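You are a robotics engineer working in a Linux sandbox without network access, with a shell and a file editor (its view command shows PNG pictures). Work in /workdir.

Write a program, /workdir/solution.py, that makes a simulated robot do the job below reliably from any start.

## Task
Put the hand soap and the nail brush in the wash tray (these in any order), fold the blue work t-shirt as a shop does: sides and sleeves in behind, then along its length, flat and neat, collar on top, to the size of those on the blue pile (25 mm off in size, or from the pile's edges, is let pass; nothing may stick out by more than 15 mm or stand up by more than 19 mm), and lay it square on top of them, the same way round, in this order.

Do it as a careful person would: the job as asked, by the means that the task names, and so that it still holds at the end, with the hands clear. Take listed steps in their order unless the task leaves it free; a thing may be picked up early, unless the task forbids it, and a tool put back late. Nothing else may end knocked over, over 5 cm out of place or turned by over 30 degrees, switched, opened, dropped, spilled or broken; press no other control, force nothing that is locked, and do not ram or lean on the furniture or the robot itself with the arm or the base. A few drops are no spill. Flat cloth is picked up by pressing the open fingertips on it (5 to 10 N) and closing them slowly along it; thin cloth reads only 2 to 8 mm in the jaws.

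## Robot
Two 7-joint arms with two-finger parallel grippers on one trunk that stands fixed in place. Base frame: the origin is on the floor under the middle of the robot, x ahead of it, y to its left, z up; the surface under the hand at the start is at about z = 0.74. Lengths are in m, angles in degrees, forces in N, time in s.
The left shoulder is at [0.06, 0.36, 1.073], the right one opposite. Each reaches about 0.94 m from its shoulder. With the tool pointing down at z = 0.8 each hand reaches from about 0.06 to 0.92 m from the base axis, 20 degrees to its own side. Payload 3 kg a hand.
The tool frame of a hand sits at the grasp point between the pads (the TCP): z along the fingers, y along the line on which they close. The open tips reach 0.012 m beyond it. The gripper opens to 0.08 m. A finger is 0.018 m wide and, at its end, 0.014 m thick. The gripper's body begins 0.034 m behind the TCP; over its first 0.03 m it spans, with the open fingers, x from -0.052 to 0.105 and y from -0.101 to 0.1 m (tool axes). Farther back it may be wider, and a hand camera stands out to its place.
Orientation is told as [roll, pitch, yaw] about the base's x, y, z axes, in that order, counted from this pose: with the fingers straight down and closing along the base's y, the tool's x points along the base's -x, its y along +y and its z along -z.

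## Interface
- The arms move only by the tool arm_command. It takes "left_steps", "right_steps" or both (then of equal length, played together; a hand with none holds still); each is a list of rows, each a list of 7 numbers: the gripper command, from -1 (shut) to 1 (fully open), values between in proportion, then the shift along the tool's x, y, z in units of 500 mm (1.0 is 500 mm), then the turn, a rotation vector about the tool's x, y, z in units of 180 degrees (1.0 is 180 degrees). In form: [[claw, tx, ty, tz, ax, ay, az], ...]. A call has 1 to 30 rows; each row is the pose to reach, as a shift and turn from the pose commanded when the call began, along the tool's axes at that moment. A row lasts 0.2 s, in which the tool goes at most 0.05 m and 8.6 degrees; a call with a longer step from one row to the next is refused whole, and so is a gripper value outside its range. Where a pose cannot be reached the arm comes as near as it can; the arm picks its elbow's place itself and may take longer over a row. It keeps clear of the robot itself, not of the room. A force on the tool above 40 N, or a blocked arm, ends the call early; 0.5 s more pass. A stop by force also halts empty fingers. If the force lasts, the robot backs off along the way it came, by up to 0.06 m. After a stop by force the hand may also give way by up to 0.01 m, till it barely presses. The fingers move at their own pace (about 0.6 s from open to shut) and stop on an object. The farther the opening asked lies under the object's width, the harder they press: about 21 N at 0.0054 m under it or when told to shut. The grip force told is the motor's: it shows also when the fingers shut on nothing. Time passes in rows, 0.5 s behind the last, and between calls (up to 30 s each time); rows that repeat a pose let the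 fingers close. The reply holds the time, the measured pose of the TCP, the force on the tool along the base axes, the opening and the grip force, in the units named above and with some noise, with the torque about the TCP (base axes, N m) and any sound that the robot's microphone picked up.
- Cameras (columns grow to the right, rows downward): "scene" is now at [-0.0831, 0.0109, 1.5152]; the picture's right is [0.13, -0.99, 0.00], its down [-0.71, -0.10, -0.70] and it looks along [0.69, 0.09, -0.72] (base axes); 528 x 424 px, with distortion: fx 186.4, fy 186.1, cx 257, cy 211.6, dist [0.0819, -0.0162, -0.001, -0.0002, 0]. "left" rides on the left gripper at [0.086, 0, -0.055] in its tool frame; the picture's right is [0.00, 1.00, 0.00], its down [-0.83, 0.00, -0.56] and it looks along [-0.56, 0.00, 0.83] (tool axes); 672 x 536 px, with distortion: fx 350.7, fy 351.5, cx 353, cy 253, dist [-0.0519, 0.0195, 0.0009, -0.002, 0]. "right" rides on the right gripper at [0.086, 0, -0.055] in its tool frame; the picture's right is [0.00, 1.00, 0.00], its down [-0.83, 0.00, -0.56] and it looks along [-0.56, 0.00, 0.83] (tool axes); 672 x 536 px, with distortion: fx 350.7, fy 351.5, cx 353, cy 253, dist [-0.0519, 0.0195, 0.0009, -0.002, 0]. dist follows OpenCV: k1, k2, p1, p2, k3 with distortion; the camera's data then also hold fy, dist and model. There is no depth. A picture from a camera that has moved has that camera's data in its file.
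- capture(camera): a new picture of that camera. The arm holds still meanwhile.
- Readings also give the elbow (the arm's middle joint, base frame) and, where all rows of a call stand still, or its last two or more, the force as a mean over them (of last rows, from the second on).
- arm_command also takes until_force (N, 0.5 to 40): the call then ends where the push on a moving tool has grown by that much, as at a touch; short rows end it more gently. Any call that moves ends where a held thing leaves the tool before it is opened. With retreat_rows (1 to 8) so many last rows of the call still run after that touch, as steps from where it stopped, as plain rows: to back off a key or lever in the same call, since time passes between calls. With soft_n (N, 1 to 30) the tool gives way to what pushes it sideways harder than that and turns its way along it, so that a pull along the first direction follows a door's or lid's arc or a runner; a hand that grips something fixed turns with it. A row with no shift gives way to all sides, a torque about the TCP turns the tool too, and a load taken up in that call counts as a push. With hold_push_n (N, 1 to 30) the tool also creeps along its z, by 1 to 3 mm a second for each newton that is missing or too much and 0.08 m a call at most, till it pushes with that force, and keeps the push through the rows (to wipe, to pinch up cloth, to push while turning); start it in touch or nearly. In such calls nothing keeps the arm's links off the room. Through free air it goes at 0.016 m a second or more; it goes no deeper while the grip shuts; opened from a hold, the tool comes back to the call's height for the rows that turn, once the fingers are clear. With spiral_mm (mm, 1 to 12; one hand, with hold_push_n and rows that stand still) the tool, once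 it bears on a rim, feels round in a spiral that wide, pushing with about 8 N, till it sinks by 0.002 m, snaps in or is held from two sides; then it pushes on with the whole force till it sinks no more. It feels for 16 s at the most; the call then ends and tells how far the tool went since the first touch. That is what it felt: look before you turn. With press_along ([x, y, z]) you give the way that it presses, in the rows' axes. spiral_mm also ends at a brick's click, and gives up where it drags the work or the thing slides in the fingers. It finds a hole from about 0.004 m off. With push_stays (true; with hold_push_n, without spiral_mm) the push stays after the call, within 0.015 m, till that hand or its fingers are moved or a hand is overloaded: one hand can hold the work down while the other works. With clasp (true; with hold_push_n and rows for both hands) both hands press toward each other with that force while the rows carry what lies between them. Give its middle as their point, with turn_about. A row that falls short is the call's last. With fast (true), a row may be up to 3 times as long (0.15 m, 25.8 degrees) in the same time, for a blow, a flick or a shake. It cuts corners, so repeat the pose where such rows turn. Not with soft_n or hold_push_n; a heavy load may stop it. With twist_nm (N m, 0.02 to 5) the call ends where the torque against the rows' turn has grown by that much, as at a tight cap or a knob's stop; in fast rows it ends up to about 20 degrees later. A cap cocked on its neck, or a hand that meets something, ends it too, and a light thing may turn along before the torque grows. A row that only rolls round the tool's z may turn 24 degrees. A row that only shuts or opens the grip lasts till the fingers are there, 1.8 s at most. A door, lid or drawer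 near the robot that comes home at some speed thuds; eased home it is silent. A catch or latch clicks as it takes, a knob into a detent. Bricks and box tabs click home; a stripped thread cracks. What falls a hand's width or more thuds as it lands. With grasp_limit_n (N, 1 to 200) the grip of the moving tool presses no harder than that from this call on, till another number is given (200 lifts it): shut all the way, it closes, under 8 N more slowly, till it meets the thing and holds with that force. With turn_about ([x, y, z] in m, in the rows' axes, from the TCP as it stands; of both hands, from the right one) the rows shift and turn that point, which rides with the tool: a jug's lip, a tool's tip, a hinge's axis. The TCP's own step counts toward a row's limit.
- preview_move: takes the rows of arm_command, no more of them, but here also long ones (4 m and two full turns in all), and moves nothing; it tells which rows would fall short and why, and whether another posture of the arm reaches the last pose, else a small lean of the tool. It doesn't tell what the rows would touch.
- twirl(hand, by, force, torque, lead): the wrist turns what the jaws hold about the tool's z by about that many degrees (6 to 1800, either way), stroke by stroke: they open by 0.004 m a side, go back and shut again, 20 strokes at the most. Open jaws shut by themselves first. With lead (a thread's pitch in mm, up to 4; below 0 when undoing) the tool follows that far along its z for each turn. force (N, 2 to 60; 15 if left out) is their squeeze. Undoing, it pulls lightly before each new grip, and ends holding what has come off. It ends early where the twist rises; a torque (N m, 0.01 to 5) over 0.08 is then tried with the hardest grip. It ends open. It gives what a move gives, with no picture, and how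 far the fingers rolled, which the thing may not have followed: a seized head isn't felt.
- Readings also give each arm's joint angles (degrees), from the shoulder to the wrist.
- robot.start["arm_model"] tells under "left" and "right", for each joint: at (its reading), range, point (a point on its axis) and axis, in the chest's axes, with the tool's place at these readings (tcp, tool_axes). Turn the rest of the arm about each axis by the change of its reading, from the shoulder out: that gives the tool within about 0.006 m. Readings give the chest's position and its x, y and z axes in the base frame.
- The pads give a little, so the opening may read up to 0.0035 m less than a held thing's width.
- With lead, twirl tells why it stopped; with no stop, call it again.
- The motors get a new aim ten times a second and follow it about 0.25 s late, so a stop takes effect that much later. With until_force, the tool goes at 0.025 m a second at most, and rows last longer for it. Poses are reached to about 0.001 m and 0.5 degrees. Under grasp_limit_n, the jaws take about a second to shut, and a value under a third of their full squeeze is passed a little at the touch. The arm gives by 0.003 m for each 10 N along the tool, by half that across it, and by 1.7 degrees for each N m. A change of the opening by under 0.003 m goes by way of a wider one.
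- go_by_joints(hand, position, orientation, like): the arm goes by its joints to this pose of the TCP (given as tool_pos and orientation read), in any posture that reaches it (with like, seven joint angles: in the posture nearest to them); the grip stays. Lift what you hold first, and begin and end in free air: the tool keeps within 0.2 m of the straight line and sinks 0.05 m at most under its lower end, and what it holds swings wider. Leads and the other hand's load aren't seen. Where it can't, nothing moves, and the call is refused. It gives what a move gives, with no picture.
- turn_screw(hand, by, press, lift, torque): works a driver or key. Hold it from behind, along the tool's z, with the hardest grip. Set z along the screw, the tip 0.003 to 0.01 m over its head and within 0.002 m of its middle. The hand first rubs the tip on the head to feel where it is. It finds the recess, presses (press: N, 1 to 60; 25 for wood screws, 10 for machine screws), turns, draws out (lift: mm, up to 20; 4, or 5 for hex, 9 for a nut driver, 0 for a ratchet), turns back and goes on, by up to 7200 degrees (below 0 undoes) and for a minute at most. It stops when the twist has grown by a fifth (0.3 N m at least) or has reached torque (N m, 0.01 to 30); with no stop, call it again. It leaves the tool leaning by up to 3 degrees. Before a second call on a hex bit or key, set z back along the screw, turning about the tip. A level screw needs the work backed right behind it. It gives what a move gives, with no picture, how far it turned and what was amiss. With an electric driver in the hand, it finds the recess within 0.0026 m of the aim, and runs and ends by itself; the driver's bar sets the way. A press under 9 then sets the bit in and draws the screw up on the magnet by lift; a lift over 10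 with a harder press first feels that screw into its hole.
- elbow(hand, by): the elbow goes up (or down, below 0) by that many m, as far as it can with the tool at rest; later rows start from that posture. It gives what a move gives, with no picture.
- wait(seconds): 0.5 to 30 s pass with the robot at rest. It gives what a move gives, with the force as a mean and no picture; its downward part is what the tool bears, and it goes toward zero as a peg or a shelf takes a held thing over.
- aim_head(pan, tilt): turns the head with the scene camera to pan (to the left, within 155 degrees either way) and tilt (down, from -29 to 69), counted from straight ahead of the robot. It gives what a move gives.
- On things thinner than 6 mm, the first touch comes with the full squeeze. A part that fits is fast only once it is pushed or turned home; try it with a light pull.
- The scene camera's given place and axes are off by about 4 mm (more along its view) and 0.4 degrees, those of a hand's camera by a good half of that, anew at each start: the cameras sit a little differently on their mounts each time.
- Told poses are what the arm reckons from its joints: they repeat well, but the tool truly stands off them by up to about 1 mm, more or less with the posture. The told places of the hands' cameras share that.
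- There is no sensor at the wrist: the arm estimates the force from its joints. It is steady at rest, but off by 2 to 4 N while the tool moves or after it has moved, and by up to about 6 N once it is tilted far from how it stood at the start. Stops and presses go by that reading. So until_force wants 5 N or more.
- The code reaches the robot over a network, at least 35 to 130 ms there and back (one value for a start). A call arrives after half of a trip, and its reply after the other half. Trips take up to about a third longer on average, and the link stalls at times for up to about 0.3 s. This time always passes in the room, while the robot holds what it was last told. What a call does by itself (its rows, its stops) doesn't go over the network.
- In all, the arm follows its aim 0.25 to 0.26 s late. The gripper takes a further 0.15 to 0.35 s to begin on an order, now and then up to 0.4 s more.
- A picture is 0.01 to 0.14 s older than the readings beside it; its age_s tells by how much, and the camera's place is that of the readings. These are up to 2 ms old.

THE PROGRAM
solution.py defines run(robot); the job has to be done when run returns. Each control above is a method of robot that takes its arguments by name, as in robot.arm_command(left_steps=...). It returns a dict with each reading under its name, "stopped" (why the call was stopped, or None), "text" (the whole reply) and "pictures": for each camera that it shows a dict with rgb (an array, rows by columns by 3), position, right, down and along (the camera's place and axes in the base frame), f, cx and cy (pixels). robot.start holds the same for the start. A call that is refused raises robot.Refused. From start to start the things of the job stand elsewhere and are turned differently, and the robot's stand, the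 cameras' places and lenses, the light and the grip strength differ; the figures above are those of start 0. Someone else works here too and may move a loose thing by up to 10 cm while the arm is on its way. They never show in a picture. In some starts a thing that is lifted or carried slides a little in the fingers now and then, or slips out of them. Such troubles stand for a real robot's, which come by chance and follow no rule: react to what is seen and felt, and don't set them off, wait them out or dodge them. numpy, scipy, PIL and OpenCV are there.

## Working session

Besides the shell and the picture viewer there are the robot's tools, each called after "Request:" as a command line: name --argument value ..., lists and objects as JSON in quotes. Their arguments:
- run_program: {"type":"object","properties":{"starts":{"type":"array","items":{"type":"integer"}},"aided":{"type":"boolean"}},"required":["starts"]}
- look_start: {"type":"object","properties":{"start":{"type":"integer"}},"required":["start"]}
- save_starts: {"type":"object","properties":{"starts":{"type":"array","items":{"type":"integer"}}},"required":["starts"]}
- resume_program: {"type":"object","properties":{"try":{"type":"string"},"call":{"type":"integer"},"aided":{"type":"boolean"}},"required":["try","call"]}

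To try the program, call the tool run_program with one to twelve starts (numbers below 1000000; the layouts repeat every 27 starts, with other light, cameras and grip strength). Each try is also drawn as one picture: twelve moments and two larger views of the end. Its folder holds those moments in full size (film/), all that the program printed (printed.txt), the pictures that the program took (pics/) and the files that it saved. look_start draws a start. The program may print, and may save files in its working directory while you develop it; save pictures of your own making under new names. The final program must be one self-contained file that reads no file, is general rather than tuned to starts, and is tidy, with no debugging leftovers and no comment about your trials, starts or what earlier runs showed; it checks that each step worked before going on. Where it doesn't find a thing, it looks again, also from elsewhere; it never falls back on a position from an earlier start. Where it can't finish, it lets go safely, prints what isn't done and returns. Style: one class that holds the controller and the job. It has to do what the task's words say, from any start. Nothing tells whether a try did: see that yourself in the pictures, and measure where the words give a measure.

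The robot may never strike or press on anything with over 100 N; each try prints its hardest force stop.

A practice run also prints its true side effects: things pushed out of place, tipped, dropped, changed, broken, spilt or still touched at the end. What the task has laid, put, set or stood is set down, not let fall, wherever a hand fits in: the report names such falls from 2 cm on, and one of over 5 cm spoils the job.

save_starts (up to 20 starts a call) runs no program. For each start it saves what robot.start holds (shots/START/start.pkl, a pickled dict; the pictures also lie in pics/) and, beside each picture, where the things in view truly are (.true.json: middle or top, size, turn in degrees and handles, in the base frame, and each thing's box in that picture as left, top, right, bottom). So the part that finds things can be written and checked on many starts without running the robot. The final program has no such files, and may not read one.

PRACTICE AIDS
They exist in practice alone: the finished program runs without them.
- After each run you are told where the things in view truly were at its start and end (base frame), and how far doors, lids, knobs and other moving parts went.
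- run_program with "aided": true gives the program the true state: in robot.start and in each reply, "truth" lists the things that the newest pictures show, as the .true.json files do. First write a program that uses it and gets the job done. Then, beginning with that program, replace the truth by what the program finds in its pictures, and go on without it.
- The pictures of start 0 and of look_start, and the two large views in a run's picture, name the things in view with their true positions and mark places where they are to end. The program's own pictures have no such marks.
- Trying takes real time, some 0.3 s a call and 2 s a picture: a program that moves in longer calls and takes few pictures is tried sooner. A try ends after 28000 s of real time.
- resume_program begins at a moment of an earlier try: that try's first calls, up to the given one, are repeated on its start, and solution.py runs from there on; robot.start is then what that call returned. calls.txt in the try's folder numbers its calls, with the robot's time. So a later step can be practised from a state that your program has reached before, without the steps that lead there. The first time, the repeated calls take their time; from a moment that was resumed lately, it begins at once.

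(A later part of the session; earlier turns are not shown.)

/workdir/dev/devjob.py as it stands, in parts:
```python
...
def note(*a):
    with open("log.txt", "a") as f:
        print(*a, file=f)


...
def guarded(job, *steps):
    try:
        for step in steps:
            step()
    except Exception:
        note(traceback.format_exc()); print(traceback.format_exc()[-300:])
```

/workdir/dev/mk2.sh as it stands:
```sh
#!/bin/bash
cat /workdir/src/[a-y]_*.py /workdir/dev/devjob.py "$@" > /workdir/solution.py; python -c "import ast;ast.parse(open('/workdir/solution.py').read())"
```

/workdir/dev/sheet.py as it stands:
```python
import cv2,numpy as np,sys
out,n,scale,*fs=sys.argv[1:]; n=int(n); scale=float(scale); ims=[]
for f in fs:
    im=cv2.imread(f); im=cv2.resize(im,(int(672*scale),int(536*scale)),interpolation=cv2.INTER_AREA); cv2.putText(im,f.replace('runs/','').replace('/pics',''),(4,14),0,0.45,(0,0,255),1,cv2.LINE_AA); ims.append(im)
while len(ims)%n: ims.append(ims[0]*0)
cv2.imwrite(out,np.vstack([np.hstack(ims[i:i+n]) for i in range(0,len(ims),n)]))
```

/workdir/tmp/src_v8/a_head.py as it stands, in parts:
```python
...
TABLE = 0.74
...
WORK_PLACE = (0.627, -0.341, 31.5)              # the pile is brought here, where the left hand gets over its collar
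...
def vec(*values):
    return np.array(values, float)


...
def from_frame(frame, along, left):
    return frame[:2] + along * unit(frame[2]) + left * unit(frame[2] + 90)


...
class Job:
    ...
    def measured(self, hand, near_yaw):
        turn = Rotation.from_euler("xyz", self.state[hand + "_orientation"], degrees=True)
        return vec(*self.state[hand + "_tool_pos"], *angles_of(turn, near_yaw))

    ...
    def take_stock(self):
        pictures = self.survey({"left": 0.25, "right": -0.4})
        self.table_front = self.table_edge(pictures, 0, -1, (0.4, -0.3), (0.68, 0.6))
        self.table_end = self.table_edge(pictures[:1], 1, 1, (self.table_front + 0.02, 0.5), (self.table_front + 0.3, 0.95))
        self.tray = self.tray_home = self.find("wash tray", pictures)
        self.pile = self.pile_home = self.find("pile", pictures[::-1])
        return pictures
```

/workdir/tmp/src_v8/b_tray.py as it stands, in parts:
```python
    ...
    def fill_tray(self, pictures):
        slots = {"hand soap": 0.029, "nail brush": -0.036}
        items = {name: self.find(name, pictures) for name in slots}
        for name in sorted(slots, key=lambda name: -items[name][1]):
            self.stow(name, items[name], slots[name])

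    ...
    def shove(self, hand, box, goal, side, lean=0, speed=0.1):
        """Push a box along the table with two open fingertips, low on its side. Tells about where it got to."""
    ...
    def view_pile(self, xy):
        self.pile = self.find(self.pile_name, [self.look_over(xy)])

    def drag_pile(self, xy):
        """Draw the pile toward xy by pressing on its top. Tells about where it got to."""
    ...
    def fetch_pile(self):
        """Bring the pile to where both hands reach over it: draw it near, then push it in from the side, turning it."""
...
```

```bash
cd /workdir
cat > dev/r23.py <<'E'


VARIANTS = {
    "A10_155": (0.0155, 10, {}),
    "B10_147": (0.0147, 10, {}),
    "C5_145": (0.0145, 5, {}),
    "D10_155u": (0.0155, 10, {"until_force": 20}),
    "E5_155": (0.0155, 5, {}),
    "F7_148u": (0.0148, 7, {"until_force": 20}),
}


class V(Dev):
    variant = (0.0155, 0, {}); name = "plain"
    def stroke(self, hand, box, goal, side, lean, off_centre):
        path = Job.stroke(hand, box, goal, side, self.variant[1], off_centre)
        for place in path:
            place[2] = TABLE + self.variant[0]
        self.side = side
        return path
    def move(self, paths, speed=0.23, **options):
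        if speed != 0.0601:
            return super().move(paths, speed, **options)
        path = paths["right"]
        ok = super().move(paths, speed, **self.variant[2])
        end = self.measured("right", self.aim["right"][3])
        note("RESULT", self.side, self.name, ok, round(1000 * np.linalg.norm(end[:2] - path[0][:2])), round(1000 * np.linalg.norm(path[-1][:2] - path[0][:2])),
             round(1000 * (end - path[-1])[2], 1), self.state["right_force"], "LIMIT" if "limit" in (self.state["stopped"] or "") else "")
        return ok
    def push(self, name, goal, side):
        self.name, self.variant = name, VARIANTS[name]
        xy = self.shove("right", self.pile.copy(), goal, side, speed=0.0601)
        self.name, self.variant = V.name, V.variant
        return xy


def run(robot):
    j = V(robot); j.fill_tray(j.take_stock()); j.fetch_pile()
    home = vec(0.8, -0.52, 0, *j.pile[3:]); work = vec(*WORK_PLACE, *j.pile[3:])
    names = list(VARIANTS); first = int(abs(j.pile_home[2]) * 100) % 6
    def sideways(name, last):
        j.view_pile(j.push(name, home, -90))
        if not last:
            if j.pile[0] > 0.69:
                j.view_pile(j.drag_pile(vec(0.67, j.pile[1])))
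            j.view_pile(j.shove("right", j.pile, work, 90))
    def forward(name, fresh):
        if not fresh:
            j.view_pile(j.drag_pile(from_frame(home, -0.17, 0)))
        j.pile[:2] = j.push(name, vec(*from_frame(j.pile, 0.17, 0), *j.pile[2:]), 0)
    for k in range(6):
        guarded(j, lambda: sideways(names[(first + k) % 6], k == 5))
    for k in range(6):
        guarded(j, lambda: forward(names[(first + k) % 6], k == 0))
E
dev/mk2.sh dev/r23.py
```

```text
(no output)
```

Request:
run_program --starts '[0,2,4,5,8,9,10,15,18,20,23,26]' --aided true

```text
start 0: the program crashed; ended at 113 s after 60 calls; force stops 0; side effects: shop pile was pushed out of place; picture: runs/047_start0/film.png
truly, at the start (base frame, m): hand soap middle [0.604, -0.107, 0.752], turned -89.0 degrees; wash tray top [0.695, 0.33, 0.744], turned -90.0 degrees; nail brush middle [0.621, -0.206, 0.753], turned -115.0 degrees; blue work t-shirt middle [0.768, -0.025, 0.764], its own corners (two of the hem, then the upper outer ends) [[0.737, 0.151, 0.75], [0.764, 0.064, 0.741], [0.823, 0.102, 0.741], [0.798, 0.022, 0.784]], the middle of its top edge [0.762, 0.011, 0.776], 22% lying open; wash tray middle [0.695, 0.33, 0.751], turned -90.0 degrees; folded blue t-shirt middle [0.803, -0.542, 0.769], turned -97.0 degrees; folded blue t-shirt middle [0.807, -0.555, 0.749], turned -99.0 degrees
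truly, at the end (base frame, m): hand soap middle [0.726, 0.332, 0.756], turned -89.0 degrees; wash tray top [0.695, 0.33, 0.744], turned -90.0 degrees; nail brush middle [0.66, 0.329, 0.757], turned -90.0 degrees; blue work t-shirt middle [0.752, -0.002, 0.764], its own corners (two of the hem, then the upper outer ends) [[0.752, 0.164, 0.743], [0.765, 0.072, 0.741], [0.825, 0.103, 0.741], [0.801, 0.031, 0.785]], the middle of its top edge [0.763, 0.029, 0.778], 20% lying open
Traceback (most recent call last):
  File "solution.py", line 1102, in run
    j = V(robot); j.fill_tray(j.take_stock()); j.fetch_pile()
                                               ~~~~~~~~~~~~^^
  File "solution.py", line 592, in fetch_pile
    self.view_pile(self.shove("right", self.pile, goal, 90))
    ~~~~~~~~~~~~~~^^^^^^^^^^^^^^^^^^^^^^^^^^^^^^^^^^^^^^^^^^
  File "solution.py", line 564, in view_pile
    self.pile = self.find(self.pile_name, [self.look_over(xy)])
                ~~~~~~~~~^^^^^^^^^^^^^^^^^^^^^^^^^^^^^^^^^^^^^^
  File "solution.py", line 387, in find
    raise RuntimeError(f"the {name} is not to be seen")
RuntimeError: the pile is not to be seen

start 2: the program crashed; ended at 114 s after 60 calls; force stops 0; side effects: shop pile was pushed out of place; picture: runs/047_start2/film.png
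truly, at the start (base frame, m): hand soap middle [0.591, -0.099, 0.752], turned -73.0 degrees; wash tray top [0.695, 0.33, 0.744], turned -90.0 degrees; nail brush middle [0.585, -0.294, 0.753], turned -99.0 degrees; blue work t-shirt middle [0.768, -0.025, 0.764], its own corners (two of the hem, then the upper outer ends) [[0.737, 0.15, 0.75], [0.764, 0.064, 0.741], [0.823, 0.102, 0.741], [0.798, 0.021, 0.784]], the middle of its top edge [0.762, 0.011, 0.776], 22% lying open; wash tray middle [0.695, 0.33, 0.751], turned -90.0 degrees
truly, at the end (base frame, m): hand soap middle [0.722, 0.329, 0.756], turned -91.0 degrees; wash tray top [0.695, 0.33, 0.744], turned -90.0 degrees; nail brush middle [0.661, 0.331, 0.757], turned -90.0 degrees; blue work t-shirt middle [0.756, -0.011, 0.764], its own corners (two of the hem, then the upper outer ends) [[0.747, 0.157, 0.745], [0.764, 0.065, 0.741], [0.824, 0.102, 0.741], [0.802, 0.025, 0.784]], the middle of its top edge [0.764, 0.021, 0.777], 21% lying open
Traceback (most recent call last):
  File "solution.py", line 1102, in run
    j = V(robot); j.fill_tray(j.take_stock()); j.fetch_pile()
                                               ~~~~~~~~~~~~^^
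  File "solution.py", line 592, in fetch_pile
    self.view_pile(self.shove("right", self.pile, goal, 90))
    ~~~~~~~~~~~~~~^^^^^^^^^^^^^^^^^^^^^^^^^^^^^^^^^^^^^^^^^^
  File "solution.py", line 564, in view_pile
    self.pile = self.find(self.pile_name, [self.look_over(xy)])
                ~~~~~~~~~^^^^^^^^^^^^^^^^^^^^^^^^^^^^^^^^^^^^^^
  File "solution.py", line 387, in find
    raise RuntimeError(f"the {name} is not to be seen")
RuntimeError: the pile is not to be seen

start 4: the program crashed; ended at 139 s after 73 calls; force stops 0; side effects: shop pile was pushed out of place; picture: runs/047_start4/film.png
truly, at the start (base frame, m): hand soap middle [0.667, -0.247, 0.752], turned -103.0 degrees; wash tray top [0.695, 0.33, 0.744], turned -90.0 degrees; nail brush middle [0.585, -0.322, 0.753], turned -85.0 degrees; blue work t-shirt middle [0.768, -0.025, 0.764], its own corners (two of the hem, then the upper outer ends) [[0.737, 0.15, 0.75], [0.764, 0.064, 0.741], [0.823, 0.102, 0.741], [0.798, 0.021, 0.784]], the middle of its top edge [0.762, 0.011, 0.776], 22% lying open; wash tray middle [0.695, 0.33, 0.751], turned -90.0 degrees
truly, at the end (base frame, m): hand soap middle [0.72, 0.328, 0.756], turned -90.0 degrees; wash tray top [0.695, 0.33, 0.744], turned -90.0 degrees; nail brush middle [0.658, 0.33, 0.757], turned -89.0 degrees; blue work t-shirt middle [0.754, -0.008, 0.764], its own corners (two of the hem, then the upper outer ends) [[0.75, 0.16, 0.744], [0.765, 0.068, 0.741], [0.824, 0.102, 0.741], [0.802, 0.027, 0.784]], the middle of its top edge [0.765, 0.024, 0.778], 21% lying open
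Traceback (most recent call last):
  File "solution.py", line 1102, in run
    j = V(robot); j.fill_tray(j.take_stock()); j.fetch_pile()
                                               ~~~~~~~~~~~~^^
  File "solution.py", line 592, in fetch_pile
    self.view_pile(self.shove("right", self.pile, goal, 90))
    ~~~~~~~~~~~~~~^^^^^^^^^^^^^^^^^^^^^^^^^^^^^^^^^^^^^^^^^^
  File "solution.py", line 564, in view_pile
    self.pile = self.find(self.pile_name, [self.look_over(xy)])
                ~~~~~~~~~^^^^^^^^^^^^^^^^^^^^^^^^^^^^^^^^^^^^^^
  File "solution.py", line 387, in find
    raise RuntimeError(f"the {name} is not to be seen")
RuntimeError: the pile is not to be seen

start 5: the program crashed; ended at 141 s after 74 calls; force stops 0; side effects: shop pile was pushed out of place; picture: runs/047_start5/film.png
truly, at the start (base frame, m): hand soap middle [0.675, -0.236, 0.752], turned -81.0 degrees; wash tray top [0.695, 0.33, 0.744], turned -90.0 degrees; nail brush middle [0.591, -0.269, 0.753], turned -115.0 degrees; blue work t-shirt middle [0.768, -0.025, 0.764], its own corners (two of the hem, then the upper outer ends) [[0.737, 0.15, 0.75], [0.764, 0.064, 0.741], [0.823, 0.102, 0.741], [0.798, 0.021, 0.784]], the middle of its top edge [0.762, 0.011, 0.776], 22% lying open; wash tray middle [0.695, 0.33, 0.751], turned -90.0 degrees
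truly, at the end (base frame, m): hand soap middle [0.722, 0.331, 0.756], turned -90.0 degrees; wash tray top [0.695, 0.33, 0.744], turned -90.0 degrees; nail brush middle [0.659, 0.332, 0.757], turned -90.0 degrees; blue work t-shirt middle [0.756, -0.012, 0.764], its own corners (two of the hem, then the upper outer ends) [[0.747, 0.156, 0.746], [0.764, 0.065, 0.741], [0.824, 0.102, 0.741], [0.803, 0.023, 0.784]], the middle of its top edge [0.765, 0.021, 0.778], 21% lying open
Traceback (most recent call last):
  File "solution.py", line 1102, in run
    j = V(robot); j.fill_tray(j.take_stock()); j.fetch_pile()
                                               ~~~~~~~~~~~~^^
  File "solution.py", line 592, in fetch_pile
    self.view_pile(self.shove("right", self.pile, goal, 90))
    ~~~~~~~~~~~~~~^^^^^^^^^^^^^^^^^^^^^^^^^^^^^^^^^^^^^^^^^^
  File "solution.py", line 564, in view_pile
    self.pile = self.find(self.pile_name, [self.look_over(xy)])
                ~~~~~~~~~^^^^^^^^^^^^^^^^^^^^^^^^^^^^^^^^^^^^^^
  File "solution.py", line 387, in find
    raise RuntimeError(f"the {name} is not to be seen")
RuntimeError: the pile is not to be seen

start 8: the program crashed; ended at 114 s after 60 calls; force stops 0; side effects: shop pile was pushed out of place; picture: runs/047_start8/film.png
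truly, at the start (base frame, m): hand soap middle [0.609, -0.075, 0.752], turned -69.0 degrees; wash tray top [0.695, 0.33, 0.744], turned -90.0 degrees; nail brush middle [0.633, -0.225, 0.753], turned -119.0 degrees; blue work t-shirt middle [0.768, -0.025, 0.764], its own corners (two of the hem, then the upper outer ends) [[0.737, 0.15, 0.75], [0.764, 0.064, 0.741], [0.823, 0.102, 0.741], [0.798, 0.021, 0.784]], the middle of its top edge [0.762, 0.011, 0.776], 22% lying open; wash tray middle [0.695, 0.33, 0.751], turned -90.0 degrees; folded blue t-shirt middle [0.776, -0.525, 0.769], turned -78.0 degrees; folded blue t-shirt middle [0.781, -0.526, 0.749], turned -81.0 degrees
truly, at the end (base frame, m): hand soap middle [0.722, 0.33, 0.756], turned -90.0 degrees; wash tray top [0.695, 0.33, 0.744], turned -90.0 degrees; nail brush middle [0.661, 0.331, 0.757], turned -90.0 degrees; blue work t-shirt middle [0.752, -0.008, 0.763], its own corners (two of the hem, then the upper outer ends) [[0.751, 0.161, 0.744], [0.765, 0.068, 0.741], [0.824, 0.102, 0.741], [0.802, 0.024, 0.784]], the middle of its top edge [0.764, 0.024, 0.778], 21% lying open
Traceback (most recent call last):
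  File "solution.py", line 1102, in run
    j = V(robot); j.fill_tray(j.take_stock()); j.fetch_pile()
                                               ~~~~~~~~~~~~^^
  File "solution.py", line 592, in fetch_pile
    self.view_pile(self.shove("right", self.pile, goal, 90))
    ~~~~~~~~~~~~~~^^^^^^^^^^^^^^^^^^^^^^^^^^^^^^^^^^^^^^^^^^
  File "solution.py", line 564, in view_pile
    self.pile = self.find(self.pile_name, [self.look_over(xy)])
                ~~~~~~~~~^^^^^^^^^^^^^^^^^^^^^^^^^^^^^^^^^^^^^^
  File "solution.py", line 387, in find
    raise RuntimeError(f"the {name} is not to be seen")
RuntimeError: the pile is not to be seen

start 9: the program crashed; ended at 112 s after 60 calls; force stops 0; side effects: shop pile was pushed out of place; picture: runs/047_start9/film.png
truly, at the start (base frame, m): hand soap middle [0.613, -0.108, 0.752], turned -87.0 degrees; wash tray top [0.695, 0.33, 0.744], turned -90.0 degrees; nail brush middle [0.612, -0.259, 0.753], turned -103.0 degrees; blue work t-shirt middle [0.768, -0.025, 0.764], its own corners (two of the hem, then the upper outer ends) [[0.737, 0.15, 0.75], [0.764, 0.064, 0.741], [0.823, 0.102, 0.741], [0.798, 0.021, 0.784]], the middle of its top edge [0.762, 0.011, 0.776], 22% lying open; wash tray middle [0.695, 0.33, 0.751], turned -90.0 degrees; folded blue t-shirt middle [0.835, -0.532, 0.769], turned -82.0 degrees; folded blue t-shirt middle [0.839, -0.531, 0.749], turned -84.0 degrees
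truly, at the end (base frame, m): hand soap middle [0.72, 0.324, 0.756], turned -88.0 degrees; wash tray top [0.695, 0.33, 0.744], turned -90.0 degrees; nail brush middle [0.66, 0.331, 0.757], turned -90.0 degrees; blue work t-shirt middle [0.752, -0.007, 0.764], its own corners (two of the hem, then the upper outer ends) [[0.751, 0.161, 0.744], [0.765, 0.068, 0.741], [0.824, 0.102, 0.741], [0.802, 0.026, 0.784]], the middle of its top edge [0.764, 0.025, 0.778], 21% lying open
Traceback (most recent call last):
  File "solution.py", line 1102, in run
    j = V(robot); j.fill_tray(j.take_stock()); j.fetch_pile()
                                               ~~~~~~~~~~~~^^
  File "solution.py", line 592, in fetch_pile
    self.view_pile(self.shove("right", self.pile, goal, 90))
    ~~~~~~~~~~~~~~^^^^^^^^^^^^^^^^^^^^^^^^^^^^^^^^^^^^^^^^^^
  File "solution.py", line 564, in view_pile
    self.pile = self.find(self.pile_name, [self.look_over(xy)])
                ~~~~~~~~~^^^^^^^^^^^^^^^^^^^^^^^^^^^^^^^^^^^^^^
  File "solution.py", line 387, in find
    raise RuntimeError(f"the {name} is not to be seen")
RuntimeError: the pile is not to be seen

start 10: the program crashed; ended at 144 s after 81 calls; force stops 0; side effects: shop pile was pushed out of place; picture: runs/047_start10/film.png
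truly, at the start (base frame, m): hand soap middle [0.626, -0.198, 0.752], turned -69.0 degrees; wash tray top [0.695, 0.33, 0.744], turned -90.0 degrees; nail brush middle [0.6, -0.3, 0.753], turned -94.0 degrees; blue work t-shirt middle [0.768, -0.025, 0.764], its own corners (two of the hem, then the upper outer ends) [[0.737, 0.15, 0.75], [0.764, 0.064, 0.741], [0.823, 0.102, 0.741], [0.798, 0.021, 0.784]], the middle of its top edge [0.762, 0.011, 0.776], 22% lying open; wash tray middle [0.695, 0.33, 0.751], turned -90.0 degrees; folded blue t-shirt middle [0.8, -0.516, 0.769], turned -84.0 degrees; folded blue t-shirt middle [0.805, -0.518, 0.749], turned -87.0 degrees
truly, at the end (base frame, m): hand soap middle [0.72, 0.338, 0.756], turned -91.0 degrees; wash tray top [0.695, 0.33, 0.744], turned -90.0 degrees; nail brush middle [0.655, 0.33, 0.757], turned -89.0 degrees; blue work t-shirt middle [0.752, -0.006, 0.763], its own corners (two of the hem, then the upper outer ends) [[0.752, 0.162, 0.744], [0.765, 0.069, 0.741], [0.824, 0.102, 0.741], [0.802, 0.027, 0.784]], the middle of its top edge [0.764, 0.026, 0.778], 21% lying open
Traceback (most recent call last):
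  File "solution.py", line 1102, in run
    j = V(robot); j.fill_tray(j.take_stock()); j.fetch_pile()
                                               ~~~~~~~~~~~~^^
  File "solution.py", line 592, in fetch_pile
    self.view_pile(self.shove("right", self.pile, goal, 90))
    ~~~~~~~~~~~~~~^^^^^^^^^^^^^^^^^^^^^^^^^^^^^^^^^^^^^^^^^^
  File "solution.py", line 564, in view_pile
    self.pile = self.find(self.pile_name, [self.look_over(xy)])
                ~~~~~~~~~^^^^^^^^^^^^^^^^^^^^^^^^^^^^^^^^^^^^^^
  File "solution.py", line 387, in find
    raise RuntimeError(f"the {name} is not to be seen")
RuntimeError: the pile is not to be seen

start 15: the program crashed; ended at 126 s after 65 calls; force stops 1, the hardest at 40 N; side effects: shop pile was pushed out of place; picture: runs/047_start15/film.png
truly, at the start (base frame, m): hand soap middle [0.609, -0.152, 0.752], turned -86.0 degrees; wash tray top [0.695, 0.33, 0.744], turned -90.0 degrees; nail brush middle [0.629, -0.276, 0.753], turned -60.0 degrees; blue work t-shirt middle [0.768, -0.025, 0.764], its own corners (two of the hem, then the upper outer ends) [[0.737, 0.15, 0.75], [0.764, 0.064, 0.741], [0.823, 0.102, 0.741], [0.798, 0.021, 0.784]], the middle of its top edge [0.762, 0.011, 0.776], 22% lying open; wash tray middle [0.695, 0.33, 0.751], turned -90.0 degrees
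truly, at the end (base frame, m): hand soap middle [0.72, 0.326, 0.756], turned -90.0 degrees; wash tray top [0.695, 0.33, 0.744], turned -90.0 degrees; nail brush middle [0.657, 0.33, 0.757], turned -90.0 degrees; blue work t-shirt middle [0.756, -0.011, 0.764], its own corners (two of the hem, then the upper outer ends) [[0.746, 0.156, 0.745], [0.764, 0.065, 0.741], [0.824, 0.102, 0.741], [0.805, 0.024, 0.785]], the middle of its top edge [0.767, 0.021, 0.778], 21% lying open
Traceback (most recent call last):
  File "solution.py", line 1102, in run
    j = V(robot); j.fill_tray(j.take_stock()); j.fetch_pile()
                                               ~~~~~~~~~~~~^^
  File "solution.py", line 592, in fetch_pile
    self.view_pile(self.shove("right", self.pile, goal, 90))
    ~~~~~~~~~~~~~~^^^^^^^^^^^^^^^^^^^^^^^^^^^^^^^^^^^^^^^^^^
  File "solution.py", line 564, in view_pile
    self.pile = self.find(self.pile_name, [self.look_over(xy)])
                ~~~~~~~~~^^^^^^^^^^^^^^^^^^^^^^^^^^^^^^^^^^^^^^
  File "solution.py", line 387, in find
    raise RuntimeError(f"the {name} is not to be seen")
RuntimeError: the pile is not to be seen

start 18: the program crashed; ended at 115 s after 60 calls; force stops 0; side effects: shop pile was pushed out of place; picture: runs/047_start18/film.png
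truly, at the start (base frame, m): hand soap middle [0.626, -0.149, 0.752], turned -121.0 degrees; wash tray top [0.695, 0.33, 0.744], turned -90.0 degrees; nail brush middle [0.606, -0.277, 0.753], turned -99.0 degrees; blue work t-shirt middle [0.768, -0.025, 0.764], its own corners (two of the hem, then the upper outer ends) [[0.737, 0.15, 0.75], [0.764, 0.064, 0.741], [0.823, 0.102, 0.741], [0.798, 0.021, 0.784]], the middle of its top edge [0.762, 0.011, 0.776], 22% lying open; wash tray middle [0.695, 0.33, 0.751], turned -90.0 degrees
truly, at the end (base frame, m): hand soap middle [0.721, 0.325, 0.756], turned -90.0 degrees; wash tray top [0.695, 0.33, 0.744], turned -90.0 degrees; nail brush middle [0.658, 0.331, 0.757], turned -90.0 degrees; blue work t-shirt middle [0.757, -0.014, 0.764], its own corners (two of the hem, then the upper outer ends) [[0.746, 0.155, 0.746], [0.764, 0.064, 0.741], [0.824, 0.102, 0.741], [0.803, 0.022, 0.784]], the middle of its top edge [0.765, 0.019, 0.778], 21% lying open
Traceback (most recent call last):
  File "solution.py", line 1102, in run
    j = V(robot); j.fill_tray(j.take_stock()); j.fetch_pile()
                                               ~~~~~~~~~~~~^^
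  File "solution.py", line 592, in fetch_pile
    self.view_pile(self.shove("right", self.pile, goal, 90))
    ~~~~~~~~~~~~~~^^^^^^^^^^^^^^^^^^^^^^^^^^^^^^^^^^^^^^^^^^
  File "solution.py", line 564, in view_pile
    self.pile = self.find(self.pile_name, [self.look_over(xy)])
                ~~~~~~~~~^^^^^^^^^^^^^^^^^^^^^^^^^^^^^^^^^^^^^^
  File "solution.py", line 387, in find
    raise RuntimeError(f"the {name} is not to be seen")
RuntimeError: the pile is not to be seen

start 20: the program crashed; ended at 141 s after 74 calls; force stops 0; side effects: shop pile was pushed out of place; picture: runs/047_start20/film.png
truly, at the start (base frame, m): hand soap middle [0.702, -0.267, 0.752], turned -94.0 degrees; wash tray top [0.695, 0.33, 0.744], turned -90.0 degrees; nail brush middle [0.605, -0.313, 0.753], turned -93.0 degrees; blue work t-shirt middle [0.768, -0.025, 0.764], its own corners (two of the hem, then the upper outer ends) [[0.737, 0.15, 0.75], [0.764, 0.064, 0.741], [0.823, 0.102, 0.741], [0.798, 0.021, 0.784]], the middle of its top edge [0.762, 0.011, 0.776], 22% lying open; wash tray middle [0.695, 0.33, 0.751], turned -90.0 degrees
truly, at the end (base frame, m): hand soap middle [0.725, 0.326, 0.756], turned -91.0 degrees; wash tray top [0.695, 0.33, 0.744], turned -90.0 degrees; nail brush middle [0.66, 0.327, 0.757], turned -90.0 degrees; blue work t-shirt middle [0.755, -0.011, 0.764], its own corners (two of the hem, then the upper outer ends) [[0.747, 0.156, 0.746], [0.764, 0.065, 0.741], [0.824, 0.102, 0.741], [0.802, 0.024, 0.784]], the middle of its top edge [0.764, 0.021, 0.777], 21% lying open
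Traceback (most recent call last):
  File "solution.py", line 1102, in run
    j = V(robot); j.fill_tray(j.take_stock()); j.fetch_pile()
                                               ~~~~~~~~~~~~^^
  File "solution.py", line 592, in fetch_pile
    self.view_pile(self.shove("right", self.pile, goal, 90))
    ~~~~~~~~~~~~~~^^^^^^^^^^^^^^^^^^^^^^^^^^^^^^^^^^^^^^^^^^
  File "solution.py", line 564, in view_pile
    self.pile = self.find(self.pile_name, [self.look_over(xy)])
                ~~~~~~~~~^^^^^^^^^^^^^^^^^^^^^^^^^^^^^^^^^^^^^^
  File "solution.py", line 387, in find
    raise RuntimeError(f"the {name} is not to be seen")
RuntimeError: the pile is not to be seen

start 23: the program crashed; ended at 113 s after 60 calls; force stops 0; side effects: shop pile was pushed out of place; picture: runs/047_start23/film.png
truly, at the start (base frame, m): hand soap middle [0.6, -0.197, 0.752], turned -108.0 degrees; wash tray top [0.695, 0.33, 0.744], turned -90.0 degrees; nail brush middle [0.571, -0.304, 0.753], turned -96.0 degrees; blue work t-shirt middle [0.768, -0.025, 0.764], its own corners (two of the hem, then the upper outer ends) [[0.737, 0.15, 0.75], [0.764, 0.064, 0.741], [0.823, 0.102, 0.741], [0.798, 0.021, 0.784]], the middle of its top edge [0.762, 0.011, 0.776], 22% lying open; wash tray middle [0.695, 0.33, 0.751], turned -90.0 degrees
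truly, at the end (base frame, m): hand soap middle [0.721, 0.326, 0.756], turned -90.0 degrees; wash tray top [0.695, 0.33, 0.744], turned -90.0 degrees; nail brush middle [0.655, 0.33, 0.757], turned -90.0 degrees; blue work t-shirt middle [0.753, -0.003, 0.764], its own corners (two of the hem, then the upper outer ends) [[0.752, 0.163, 0.743], [0.766, 0.071, 0.741], [0.825, 0.103, 0.741], [0.801, 0.031, 0.785]], the middle of its top edge [0.764, 0.028, 0.778], 20% lying open
Traceback (most recent call last):
  File "solution.py", line 1102, in run
    j = V(robot); j.fill_tray(j.take_stock()); j.fetch_pile()
                                               ~~~~~~~~~~~~^^
  File "solution.py", line 592, in fetch_pile
    self.view_pile(self.shove("right", self.pile, goal, 90))
    ~~~~~~~~~~~~~~^^^^^^^^^^^^^^^^^^^^^^^^^^^^^^^^^^^^^^^^^^
  File "solution.py", line 564, in view_pile
    self.pile = self.find(self.pile_name, [self.look_over(xy)])
                ~~~~~~~~~^^^^^^^^^^^^^^^^^^^^^^^^^^^^^^^^^^^^^^
  File "solution.py", line 387, in find
    raise RuntimeError(f"the {name} is not to be seen")
RuntimeError: the pile is not to be seen

start 26: the program crashed; ended at 102 s after 54 calls; force stops 0; side effects: shop pile was pushed out of place; picture: runs/047_start26/film.png
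truly, at the start (base frame, m): hand soap middle [0.63, -0.143, 0.752], turned -93.0 degrees; wash tray top [0.695, 0.33, 0.744], turned -90.0 degrees; nail brush middle [0.674, -0.286, 0.753], turned -93.0 degrees; blue work t-shirt middle [0.768, -0.025, 0.764], its own corners (two of the hem, then the upper outer ends) [[0.737, 0.15, 0.75], [0.764, 0.064, 0.741], [0.823, 0.102, 0.741], [0.798, 0.021, 0.784]], the middle of its top edge [0.762, 0.011, 0.776], 22% lying open; wash tray middle [0.695, 0.33, 0.751], turned -90.0 degrees
truly, at the end (base frame, m): hand soap middle [0.722, 0.328, 0.756], turned -92.0 degrees; wash tray top [0.695, 0.33, 0.744], turned -90.0 degrees; nail brush middle [0.661, 0.328, 0.757], turned -90.0 degrees; blue work t-shirt middle [0.768, -0.025, 0.764], its own corners (two of the hem, then the upper outer ends) [[0.737, 0.15, 0.75], [0.764, 0.064, 0.741], [0.823, 0.102, 0.741], [0.798, 0.021, 0.784]], the middle of its top edge [0.762, 0.011, 0.776], 22% lying open
Traceback (most recent call last):
  File "solution.py", line 1102, in run
    j = V(robot); j.fill_tray(j.take_stock()); j.fetch_pile()
                                               ~~~~~~~~~~~~^^
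  File "solution.py", line 590, in fetch_pile
    self.view_pile(self.drag_pile(run_up))
    ~~~~~~~~~~~~~~^^^^^^^^^^^^^^^^^^^^^^^^
  File "solution.py", line 564, in view_pile
    self.pile = self.find(self.pile_name, [self.look_over(xy)])
                ~~~~~~~~~^^^^^^^^^^^^^^^^^^^^^^^^^^^^^^^^^^^^^^
  File "solution.py", line 387, in find
    raise RuntimeError(f"the {name} is not to be seen")
RuntimeError: the pile is not to be seen
```

```bash
cd /workdir && grep -A2 "passed its limit" runs/047*/log.txt | cut -c1-220 | head; python dev/sheet.py tmp/a.png 2 0.7 $(ls runs/047_start26/pics/*right.png | tail -4 | head -1) $(ls runs/047_start0/pics/*right.png | tail -4 | head -1)
python - <<'E'
s=open('dev/r23.py').read()
s=s.replace("j.fill_tray(j.take_stock()); j.fetch_pile()","j.fill_tray(j.take_stock())")
s=s.replace("home = vec(0.8, -0.52, 0, *j.pile[3:]); work = vec(*WORK_PLACE, *j.pile[3:])","home = vec(0.8, -0.57, 0, *j.pile[3:]); work = vec(0.62, -0.43, 24, *j.pile[3:])\n    j.view_pile(j.drag_pile(vec(0.66, -0.55))); j.view_pile(j.shove('right', j.pile, work, 90))")
s=s.replace("j.drag_pile(vec(0.67, j.pile[1]))","j.drag_pile(vec(0.66, j.pile[1]))")
s=s.replace("def run(robot):","def run(robot):\n    guarded(None, lambda: main(robot))\n\n\ndef main(robot):")
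open('dev/r23.py','w').write(s)
E
dev/mk2.sh dev/r23.py
```

```text
runs/047_start15/log.txt:#40 t=76.7 r=85 fetch_pile>drag_pile  STOP stopped in row 7 (right hand): the force on the tool passed its limit 
runs/047_start15/log.txt-      r [ 0.753 -0.533  0.791] [-0. 12. -0.] op 0.0794 F [-1.6, 0.2, 2.7]  OFF [-0.002  0.001  0.005 -0.055 -0.1   -0.011]
runs/047_start15/log.txt-        q [-10.6, 46.8, -3.7, 95.5, 11.9, 26.7, -22.9]
runs/047_start15/log.txt:        TEXT right joints allow a turn about the tool's z of: [170.0, -220.0] | stops so far: 1, the hardest at 40 N | stopped in row 7 (right hand): the force on the tool passed its limit at 40 
runs/047_start15/log.txt-#41 t=78.1 r=86 fetch_pile>drag_pile  
runs/047_start15/log.txt-      r [ 0.753 -0.533  0.861] [-0. 12. -0.] op 0.0796 F [-0.9, 0.2, 0.3] 
```

View /workdir/tmp/a.png

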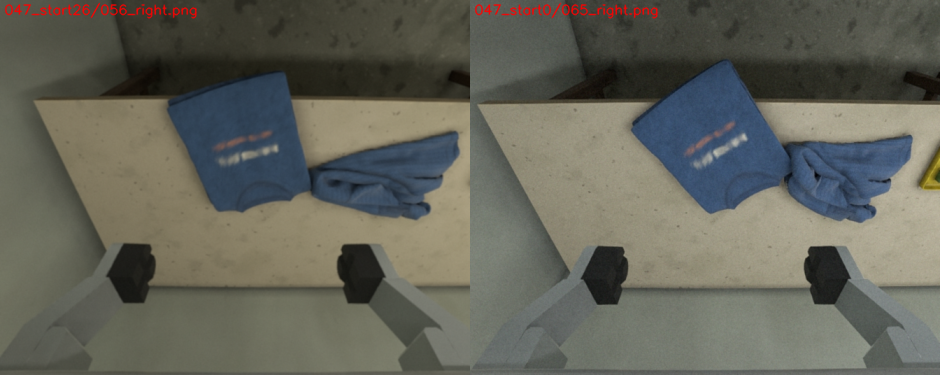

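Request:
run_program --starts '[0,2,4,5,8,9,10,15,18,23]' --aided true

```text
start 0: the program ran to its end; ended at 470 s after 197 calls; force stops 0; side effects: none; picture: runs/048_start0/film.png
truly, at the start (base frame, m): hand soap middle [0.604, -0.107, 0.752], turned -89.0 degrees; wash tray top [0.695, 0.33, 0.744], turned -90.0 degrees; nail brush middle [0.621, -0.206, 0.753], turned -115.0 degrees; blue work t-shirt middle [0.768, -0.025, 0.764], its own corners (two of the hem, then the upper outer ends) [[0.737, 0.151, 0.75], [0.764, 0.064, 0.741], [0.823, 0.102, 0.741], [0.798, 0.022, 0.784]], the middle of its top edge [0.762, 0.011, 0.776], 22% lying open; wash tray middle [0.695, 0.33, 0.751], turned -90.0 degrees; folded blue t-shirt middle [0.803, -0.542, 0.769], turned -97.0 degrees; folded blue t-shirt middle [0.807, -0.555, 0.749], turned -99.0 degrees
truly, at the end (base frame, m): hand soap middle [0.726, 0.332, 0.756], turned -89.0 degrees; wash tray top [0.695, 0.33, 0.744], turned -90.0 degrees; nail brush middle [0.66, 0.33, 0.757], turned -90.0 degrees; blue work t-shirt middle [0.766, -0.031, 0.763], its own corners (two of the hem, then the upper outer ends) [[0.735, 0.137, 0.754], [0.761, 0.063, 0.741], [0.823, 0.102, 0.741], [0.798, 0.019, 0.783]], the middle of its top edge [0.762, 0.01, 0.776], 23% lying open; folded blue t-shirt middle [0.818, -0.533, 0.769], turned -79.0 degrees; folded blue t-shirt middle [0.82, -0.53, 0.749], turned -80.0 degrees; wash tray middle [0.695, 0.33, 0.751], turned -90.0 degrees

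start 2: the program ran to its end; ended at 504 s after 226 calls; force stops 1, the hardest at 40 N; side effects: shop pile was pushed out of place; picture: runs/048_start2/film.png
truly, at the start (base frame, m): hand soap middle [0.591, -0.099, 0.752], turned -73.0 degrees; wash tray top [0.695, 0.33, 0.744], turned -90.0 degrees; nail brush middle [0.585, -0.294, 0.753], turned -99.0 degrees; blue work t-shirt middle [0.768, -0.025, 0.764], its own corners (two of the hem, then the upper outer ends) [[0.737, 0.15, 0.75], [0.764, 0.064, 0.741], [0.823, 0.102, 0.741], [0.798, 0.021, 0.784]], the middle of its top edge [0.762, 0.011, 0.776], 22% lying open; wash tray middle [0.695, 0.33, 0.751], turned -90.0 degrees
truly, at the end (base frame, m): hand soap middle [0.723, 0.329, 0.756], turned -91.0 degrees; wash tray top [0.695, 0.33, 0.744], turned -90.0 degrees; nail brush middle [0.661, 0.32, 0.76], turned -90.0 degrees; blue work t-shirt middle [0.767, -0.028, 0.763], its own corners (two of the hem, then the upper outer ends) [[0.737, 0.145, 0.754], [0.764, 0.064, 0.741], [0.823, 0.102, 0.741], [0.799, 0.019, 0.784]], the middle of its top edge [0.762, 0.011, 0.776], 23% lying open; folded blue t-shirt middle [0.752, -0.541, 0.769], turned -78.0 degrees; folded blue t-shirt middle [0.758, -0.539, 0.749], turned -79.0 degrees; wash tray middle [0.695, 0.33, 0.751], turned -90.0 degrees

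start 4: the program ran to its end; ended at 496 s after 208 calls; force stops 1, the hardest at 40 N; side effects: none; picture: runs/048_start4/film.png
truly, at the start (base frame, m): hand soap middle [0.667, -0.247, 0.752], turned -103.0 degrees; wash tray top [0.695, 0.33, 0.744], turned -90.0 degrees; nail brush middle [0.585, -0.322, 0.753], turned -85.0 degrees; blue work t-shirt middle [0.768, -0.025, 0.764], its own corners (two of the hem, then the upper outer ends) [[0.737, 0.15, 0.75], [0.764, 0.064, 0.741], [0.823, 0.102, 0.741], [0.798, 0.021, 0.784]], the middle of its top edge [0.762, 0.011, 0.776], 22% lying open; wash tray middle [0.695, 0.33, 0.751], turned -90.0 degrees
truly, at the end (base frame, m): hand soap middle [0.719, 0.327, 0.756], turned -90.0 degrees; wash tray top [0.695, 0.33, 0.744], turned -90.0 degrees; nail brush middle [0.659, 0.329, 0.757], turned -90.0 degrees; blue work t-shirt middle [0.768, -0.025, 0.764], its own corners (two of the hem, then the upper outer ends) [[0.737, 0.15, 0.75], [0.764, 0.064, 0.741], [0.823, 0.102, 0.741], [0.798, 0.021, 0.784]], the middle of its top edge [0.762, 0.011, 0.776], 22% lying open; folded blue t-shirt middle [0.814, -0.533, 0.769], turned -78.0 degrees; folded blue t-shirt middle [0.823, -0.531, 0.749], turned -78.0 degrees; wash tray middle [0.695, 0.33, 0.751], turned -90.0 degrees
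lution.py", line 564, in view_pile
    self.pile = self.find(self.pile_name, [self.look_over(xy)])
                ~~~~~~~~~^^^^^^^^^^^^^^^^^^^^^^^^^^^^^^^^^^^^^^
  File "solution.py", line 387, in find
    raise RuntimeError(f"the {name} is not to be seen")
RuntimeError: the pile is not to be seen

start 5: the program ran to its end; ended at 461 s after 191 calls; force stops 2, the hardest at 69 N; side effects: shop pile tipped; shop pile on the floor; shop pile was pushed out of place; shop pile was pushed out of place; picture: runs/048_start5/film.png
truly, at the start (base frame, m): hand soap middle [0.675, -0.236, 0.752], turned -81.0 degrees; wash tray top [0.695, 0.33, 0.744], turned -90.0 degrees; nail brush middle [0.591, -0.269, 0.753], turned -115.0 degrees; blue work t-shirt middle [0.768, -0.025, 0.764], its own corners (two of the hem, then the upper outer ends) [[0.737, 0.15, 0.75], [0.764, 0.064, 0.741], [0.823, 0.102, 0.741], [0.798, 0.021, 0.784]], the middle of its top edge [0.762, 0.011, 0.776], 22% lying open; wash tray middle [0.695, 0.33, 0.751], turned -90.0 degrees
truly, at the end (base frame, m): hand soap middle [0.721, 0.33, 0.756], turned -90.0 degrees; wash tray top [0.695, 0.33, 0.744], turned -90.0 degrees; nail brush middle [0.659, 0.33, 0.757], turned -90.0 degrees; blue work t-shirt middle [0.768, -0.025, 0.764], its own corners (two of the hem, then the upper outer ends) [[0.737, 0.15, 0.75], [0.764, 0.064, 0.741], [0.823, 0.102, 0.741], [0.798, 0.021, 0.784]], the middle of its top edge [0.762, 0.011, 0.776], 22% lying open
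lution.py", line 564, in view_pile
    self.pile = self.find(self.pile_name, [self.look_over(xy)])
                ~~~~~~~~~^^^^^^^^^^^^^^^^^^^^^^^^^^^^^^^^^^^^^^
  File "solution.py", line 387, in find
    raise RuntimeError(f"the {name} is not to be seen")
RuntimeError: the pile is not to be seen

start 8: the program ran to its end; ended at 438 s after 171 calls; force stops 0; side effects: none; picture: runs/048_start8/film.png
truly, at the start (base frame, m): hand soap middle [0.609, -0.075, 0.752], turned -69.0 degrees; wash tray top [0.695, 0.33, 0.744], turned -90.0 degrees; nail brush middle [0.633, -0.225, 0.753], turned -119.0 degrees; blue work t-shirt middle [0.768, -0.025, 0.764], its own corners (two of the hem, then the upper outer ends) [[0.737, 0.15, 0.75], [0.764, 0.064, 0.741], [0.823, 0.102, 0.741], [0.798, 0.021, 0.784]], the middle of its top edge [0.762, 0.011, 0.776], 22% lying open; wash tray middle [0.695, 0.33, 0.751], turned -90.0 degrees; folded blue t-shirt middle [0.776, -0.525, 0.769], turned -78.0 degrees; folded blue t-shirt middle [0.781, -0.526, 0.749], turned -81.0 degrees
truly, at the end (base frame, m): hand soap middle [0.725, 0.329, 0.756], turned -91.0 degrees; wash tray top [0.695, 0.33, 0.744], turned -90.0 degrees; nail brush middle [0.662, 0.33, 0.757], turned -90.0 degrees; blue work t-shirt middle [0.768, -0.025, 0.764], its own corners (two of the hem, then the upper outer ends) [[0.737, 0.15, 0.75], [0.764, 0.064, 0.741], [0.823, 0.102, 0.741], [0.798, 0.021, 0.784]], the middle of its top edge [0.762, 0.011, 0.776], 22% lying open; folded blue t-shirt middle [0.811, -0.529, 0.769], turned -79.0 degrees; folded blue t-shirt middle [0.82, -0.527, 0.749], turned -80.0 degrees; wash tray middle [0.695, 0.33, 0.751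], turned -90.0 degrees

start 9: the program ran to its end; ended at 422 s after 169 calls; force stops 3, the hardest at 40 N; side effects: shop pile was pushed out of place; picture: runs/048_start9/film.png
truly, at the start (base frame, m): hand soap middle [0.613, -0.108, 0.752], turned -87.0 degrees; wash tray top [0.695, 0.33, 0.744], turned -90.0 degrees; nail brush middle [0.612, -0.259, 0.753], turned -103.0 degrees; blue work t-shirt middle [0.768, -0.025, 0.764], its own corners (two of the hem, then the upper outer ends) [[0.737, 0.15, 0.75], [0.764, 0.064, 0.741], [0.823, 0.102, 0.741], [0.798, 0.021, 0.784]], the middle of its top edge [0.762, 0.011, 0.776], 22% lying open; wash tray middle [0.695, 0.33, 0.751], turned -90.0 degrees; folded blue t-shirt middle [0.835, -0.532, 0.769], turned -82.0 degrees; folded blue t-shirt middle [0.839, -0.531, 0.749], turned -84.0 degrees
truly, at the end (base frame, m): hand soap middle [0.721, 0.323, 0.756], turned -92.0 degrees; wash tray top [0.695, 0.33, 0.744], turned -90.0 degrees; nail brush middle [0.658, 0.33, 0.757], turned -90.0 degrees; blue work t-shirt middle [0.768, -0.025, 0.764], its own corners (two of the hem, then the upper outer ends) [[0.737, 0.15, 0.75], [0.764, 0.064, 0.741], [0.823, 0.102, 0.741], [0.798, 0.021, 0.784]], the middle of its top edge [0.762, 0.011, 0.776], 22% lying open; folded blue t-shirt middle [0.801, -0.628, 0.749], turned -111.0 degrees; folded blue t-shirt middle [0.804, -0.632, 0.769], turned -110.0 degrees; wash tray middle [0.695, 0.33, 0.751], turned -90.0 degrees

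start 10: the program ran to its end; ended at 450 s after 190 calls; force stops 2, the hardest at 40 N; side effects: none; picture: runs/048_start10/film.png
truly, at the start (base frame, m): hand soap middle [0.626, -0.198, 0.752], turned -69.0 degrees; wash tray top [0.695, 0.33, 0.744], turned -90.0 degrees; nail brush middle [0.6, -0.3, 0.753], turned -94.0 degrees; blue work t-shirt middle [0.768, -0.025, 0.764], its own corners (two of the hem, then the upper outer ends) [[0.737, 0.15, 0.75], [0.764, 0.064, 0.741], [0.823, 0.102, 0.741], [0.798, 0.021, 0.784]], the middle of its top edge [0.762, 0.011, 0.776], 22% lying open; wash tray middle [0.695, 0.33, 0.751], turned -90.0 degrees; folded blue t-shirt middle [0.8, -0.516, 0.769], turned -84.0 degrees; folded blue t-shirt middle [0.805, -0.518, 0.749], turned -87.0 degrees
truly, at the end (base frame, m): hand soap middle [0.722, 0.324, 0.756], turned -90.0 degrees; wash tray top [0.695, 0.33, 0.744], turned -90.0 degrees; nail brush middle [0.659, 0.329, 0.757], turned -89.0 degrees; blue work t-shirt middle [0.768, -0.025, 0.764], its own corners (two of the hem, then the upper outer ends) [[0.737, 0.15, 0.75], [0.764, 0.064, 0.741], [0.823, 0.102, 0.741], [0.798, 0.021, 0.784]], the middle of its top edge [0.762, 0.011, 0.776], 22% lying open; folded blue t-shirt middle [0.814, -0.541, 0.769], turned -82.0 degrees; folded blue t-shirt middle [0.82, -0.536, 0.749], turned -82.0 degrees; wash tray middle [0.695, 0.33, 0.751], turned -90.0 degrees

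start 15: the program ran to its end; ended at 413 s after 159 calls; force stops 10, the hardest at 42 N; side effects: shop pile was pushed out of place; picture: runs/048_start15/film.png
truly, at the start (base frame, m): hand soap middle [0.609, -0.152, 0.752], turned -86.0 degrees; wash tray top [0.695, 0.33, 0.744], turned -90.0 degrees; nail brush middle [0.629, -0.276, 0.753], turned -60.0 degrees; blue work t-shirt middle [0.768, -0.025, 0.764], its own corners (two of the hem, then the upper outer ends) [[0.737, 0.15, 0.75], [0.764, 0.064, 0.741], [0.823, 0.102, 0.741], [0.798, 0.021, 0.784]], the middle of its top edge [0.762, 0.011, 0.776], 22% lying open; wash tray middle [0.695, 0.33, 0.751], turned -90.0 degrees
truly, at the end (base frame, m): hand soap middle [0.721, 0.326, 0.756], turned -90.0 degrees; wash tray top [0.695, 0.33, 0.744], turned -90.0 degrees; nail brush middle [0.657, 0.329, 0.757], turned -90.0 degrees; blue work t-shirt middle [0.768, -0.025, 0.764], its own corners (two of the hem, then the upper outer ends) [[0.737, 0.15, 0.75], [0.764, 0.064, 0.741], [0.823, 0.102, 0.741], [0.798, 0.021, 0.784]], the middle of its top edge [0.762, 0.011, 0.776], 22% lying open; wash tray middle [0.695, 0.33, 0.751], turned -90.0 degrees
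^^^^^^^^^^^^^^^^^^^^^^^^^^^^^^^^^^^^^^^^^^^^^^^^^^^^^^^^^^^^^^^^^^^^^^^^^^^^^^^^^^^^^
  File "solution.py", line 292, in travel
    raise RuntimeError(f"a hand does not get where it should ({self.state['stopped'] or 'out of reach'})")
RuntimeError: a hand does not get where it should (out of reach)

^^^^^^^^^^^^^^^^^^^^^^^^^^^^^^^^^^^^^^^^^^^^^^^^^^^^^^^^^^^^^^^^^^^^^^^^^^^^^^^^^^^^^
  File "solution.py", line 292, in travel
    raise RuntimeError(f"a hand does not get where it should ({self.state['stopped'] or 'out of reach'})")
RuntimeError: a hand does not get where it should (out of reach)

^^^^^^^^^^^^^^^^^^^^^^^^^^^^^^^^^^^^^^^^^^^^^^^^^^^^^^^^^^^^^^^^^^^^^^^^^^^^^^^^^^^^^
  File "solution.py", line 292, in travel
    raise RuntimeError(f"a hand does not get where it should ({self.state['stopped'] or 'out of reach'})")
RuntimeError: a hand does not get where it should (out of reach)

^^^^^^^^^^^^^^^^^^^^^^^^^^^^^^^^^^^^^^^^^^^^^^^^^^^^^^^^^^^^^^^^^^^^^^^^^^^^^^^^^^^^^
  File "solution.py", line 292, in travel
    raise RuntimeError(f"a hand does not get where it should ({self.state['stopped'] or 'out of reach'})")
RuntimeError: a hand does not get where it should (out of reach)

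start 18: the program ran to its end; ended at 439 s after 176 calls; force stops 0; side effects: none; picture: runs/048_start18/film.png
truly, at the start (base frame, m): hand soap middle [0.626, -0.149, 0.752], turned -121.0 degrees; wash tray top [0.695, 0.33, 0.744], turned -90.0 degrees; nail brush middle [0.606, -0.277, 0.753], turned -99.0 degrees; blue work t-shirt middle [0.768, -0.025, 0.764], its own corners (two of the hem, then the upper outer ends) [[0.737, 0.15, 0.75], [0.764, 0.064, 0.741], [0.823, 0.102, 0.741], [0.798, 0.021, 0.784]], the middle of its top edge [0.762, 0.011, 0.776], 22% lying open; wash tray middle [0.695, 0.33, 0.751], turned -90.0 degrees
truly, at the end (base frame, m): hand soap middle [0.721, 0.326, 0.756], turned -90.0 degrees; wash tray top [0.695, 0.33, 0.744], turned -90.0 degrees; nail brush middle [0.656, 0.331, 0.757], turned -90.0 degrees; blue work t-shirt middle [0.768, -0.025, 0.764], its own corners (two of the hem, then the upper outer ends) [[0.737, 0.15, 0.75], [0.764, 0.064, 0.741], [0.823, 0.102, 0.741], [0.798, 0.02, 0.784]], the middle of its top edge [0.762, 0.011, 0.776], 22% lying open; folded blue t-shirt middle [0.813, -0.536, 0.769], turned -80.0 degrees; folded blue t-shirt middle [0.818, -0.532, 0.749], turned -81.0 degrees; wash tray middle [0.695, 0.33, 0.751], turned -90.0 degrees

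start 23: the program ran to its end; ended at 453 s after 192 calls; force stops 1, the hardest at 40 N; side effects: none; picture: runs/048_start23/film.png
truly, at the start (base frame, m): hand soap middle [0.6, -0.197, 0.752], turned -108.0 degrees; wash tray top [0.695, 0.33, 0.744], turned -90.0 degrees; nail brush middle [0.571, -0.304, 0.753], turned -96.0 degrees; blue work t-shirt middle [0.768, -0.025, 0.764], its own corners (two of the hem, then the upper outer ends) [[0.737, 0.15, 0.75], [0.764, 0.064, 0.741], [0.823, 0.102, 0.741], [0.798, 0.021, 0.784]], the middle of its top edge [0.762, 0.011, 0.776], 22% lying open; wash tray middle [0.695, 0.33, 0.751], turned -90.0 degrees
truly, at the end (base frame, m): hand soap middle [0.72, 0.326, 0.756], turned -90.0 degrees; wash tray top [0.693, 0.33, 0.744], turned -90.0 degrees; nail brush middle [0.652, 0.33, 0.757], turned -90.0 degrees; blue work t-shirt middle [0.768, -0.025, 0.764], its own corners (two of the hem, then the upper outer ends) [[0.737, 0.15, 0.75], [0.764, 0.064, 0.741], [0.823, 0.102, 0.741], [0.798, 0.021, 0.784]], the middle of its top edge [0.762, 0.011, 0.776], 22% lying open; folded blue t-shirt middle [0.814, -0.536, 0.769], turned -78.0 degrees; folded blue t-shirt middle [0.823, -0.535, 0.749], turned -78.0 degrees; wash tray middle [0.693, 0.33, 0.751], turned -90.0 degrees
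```

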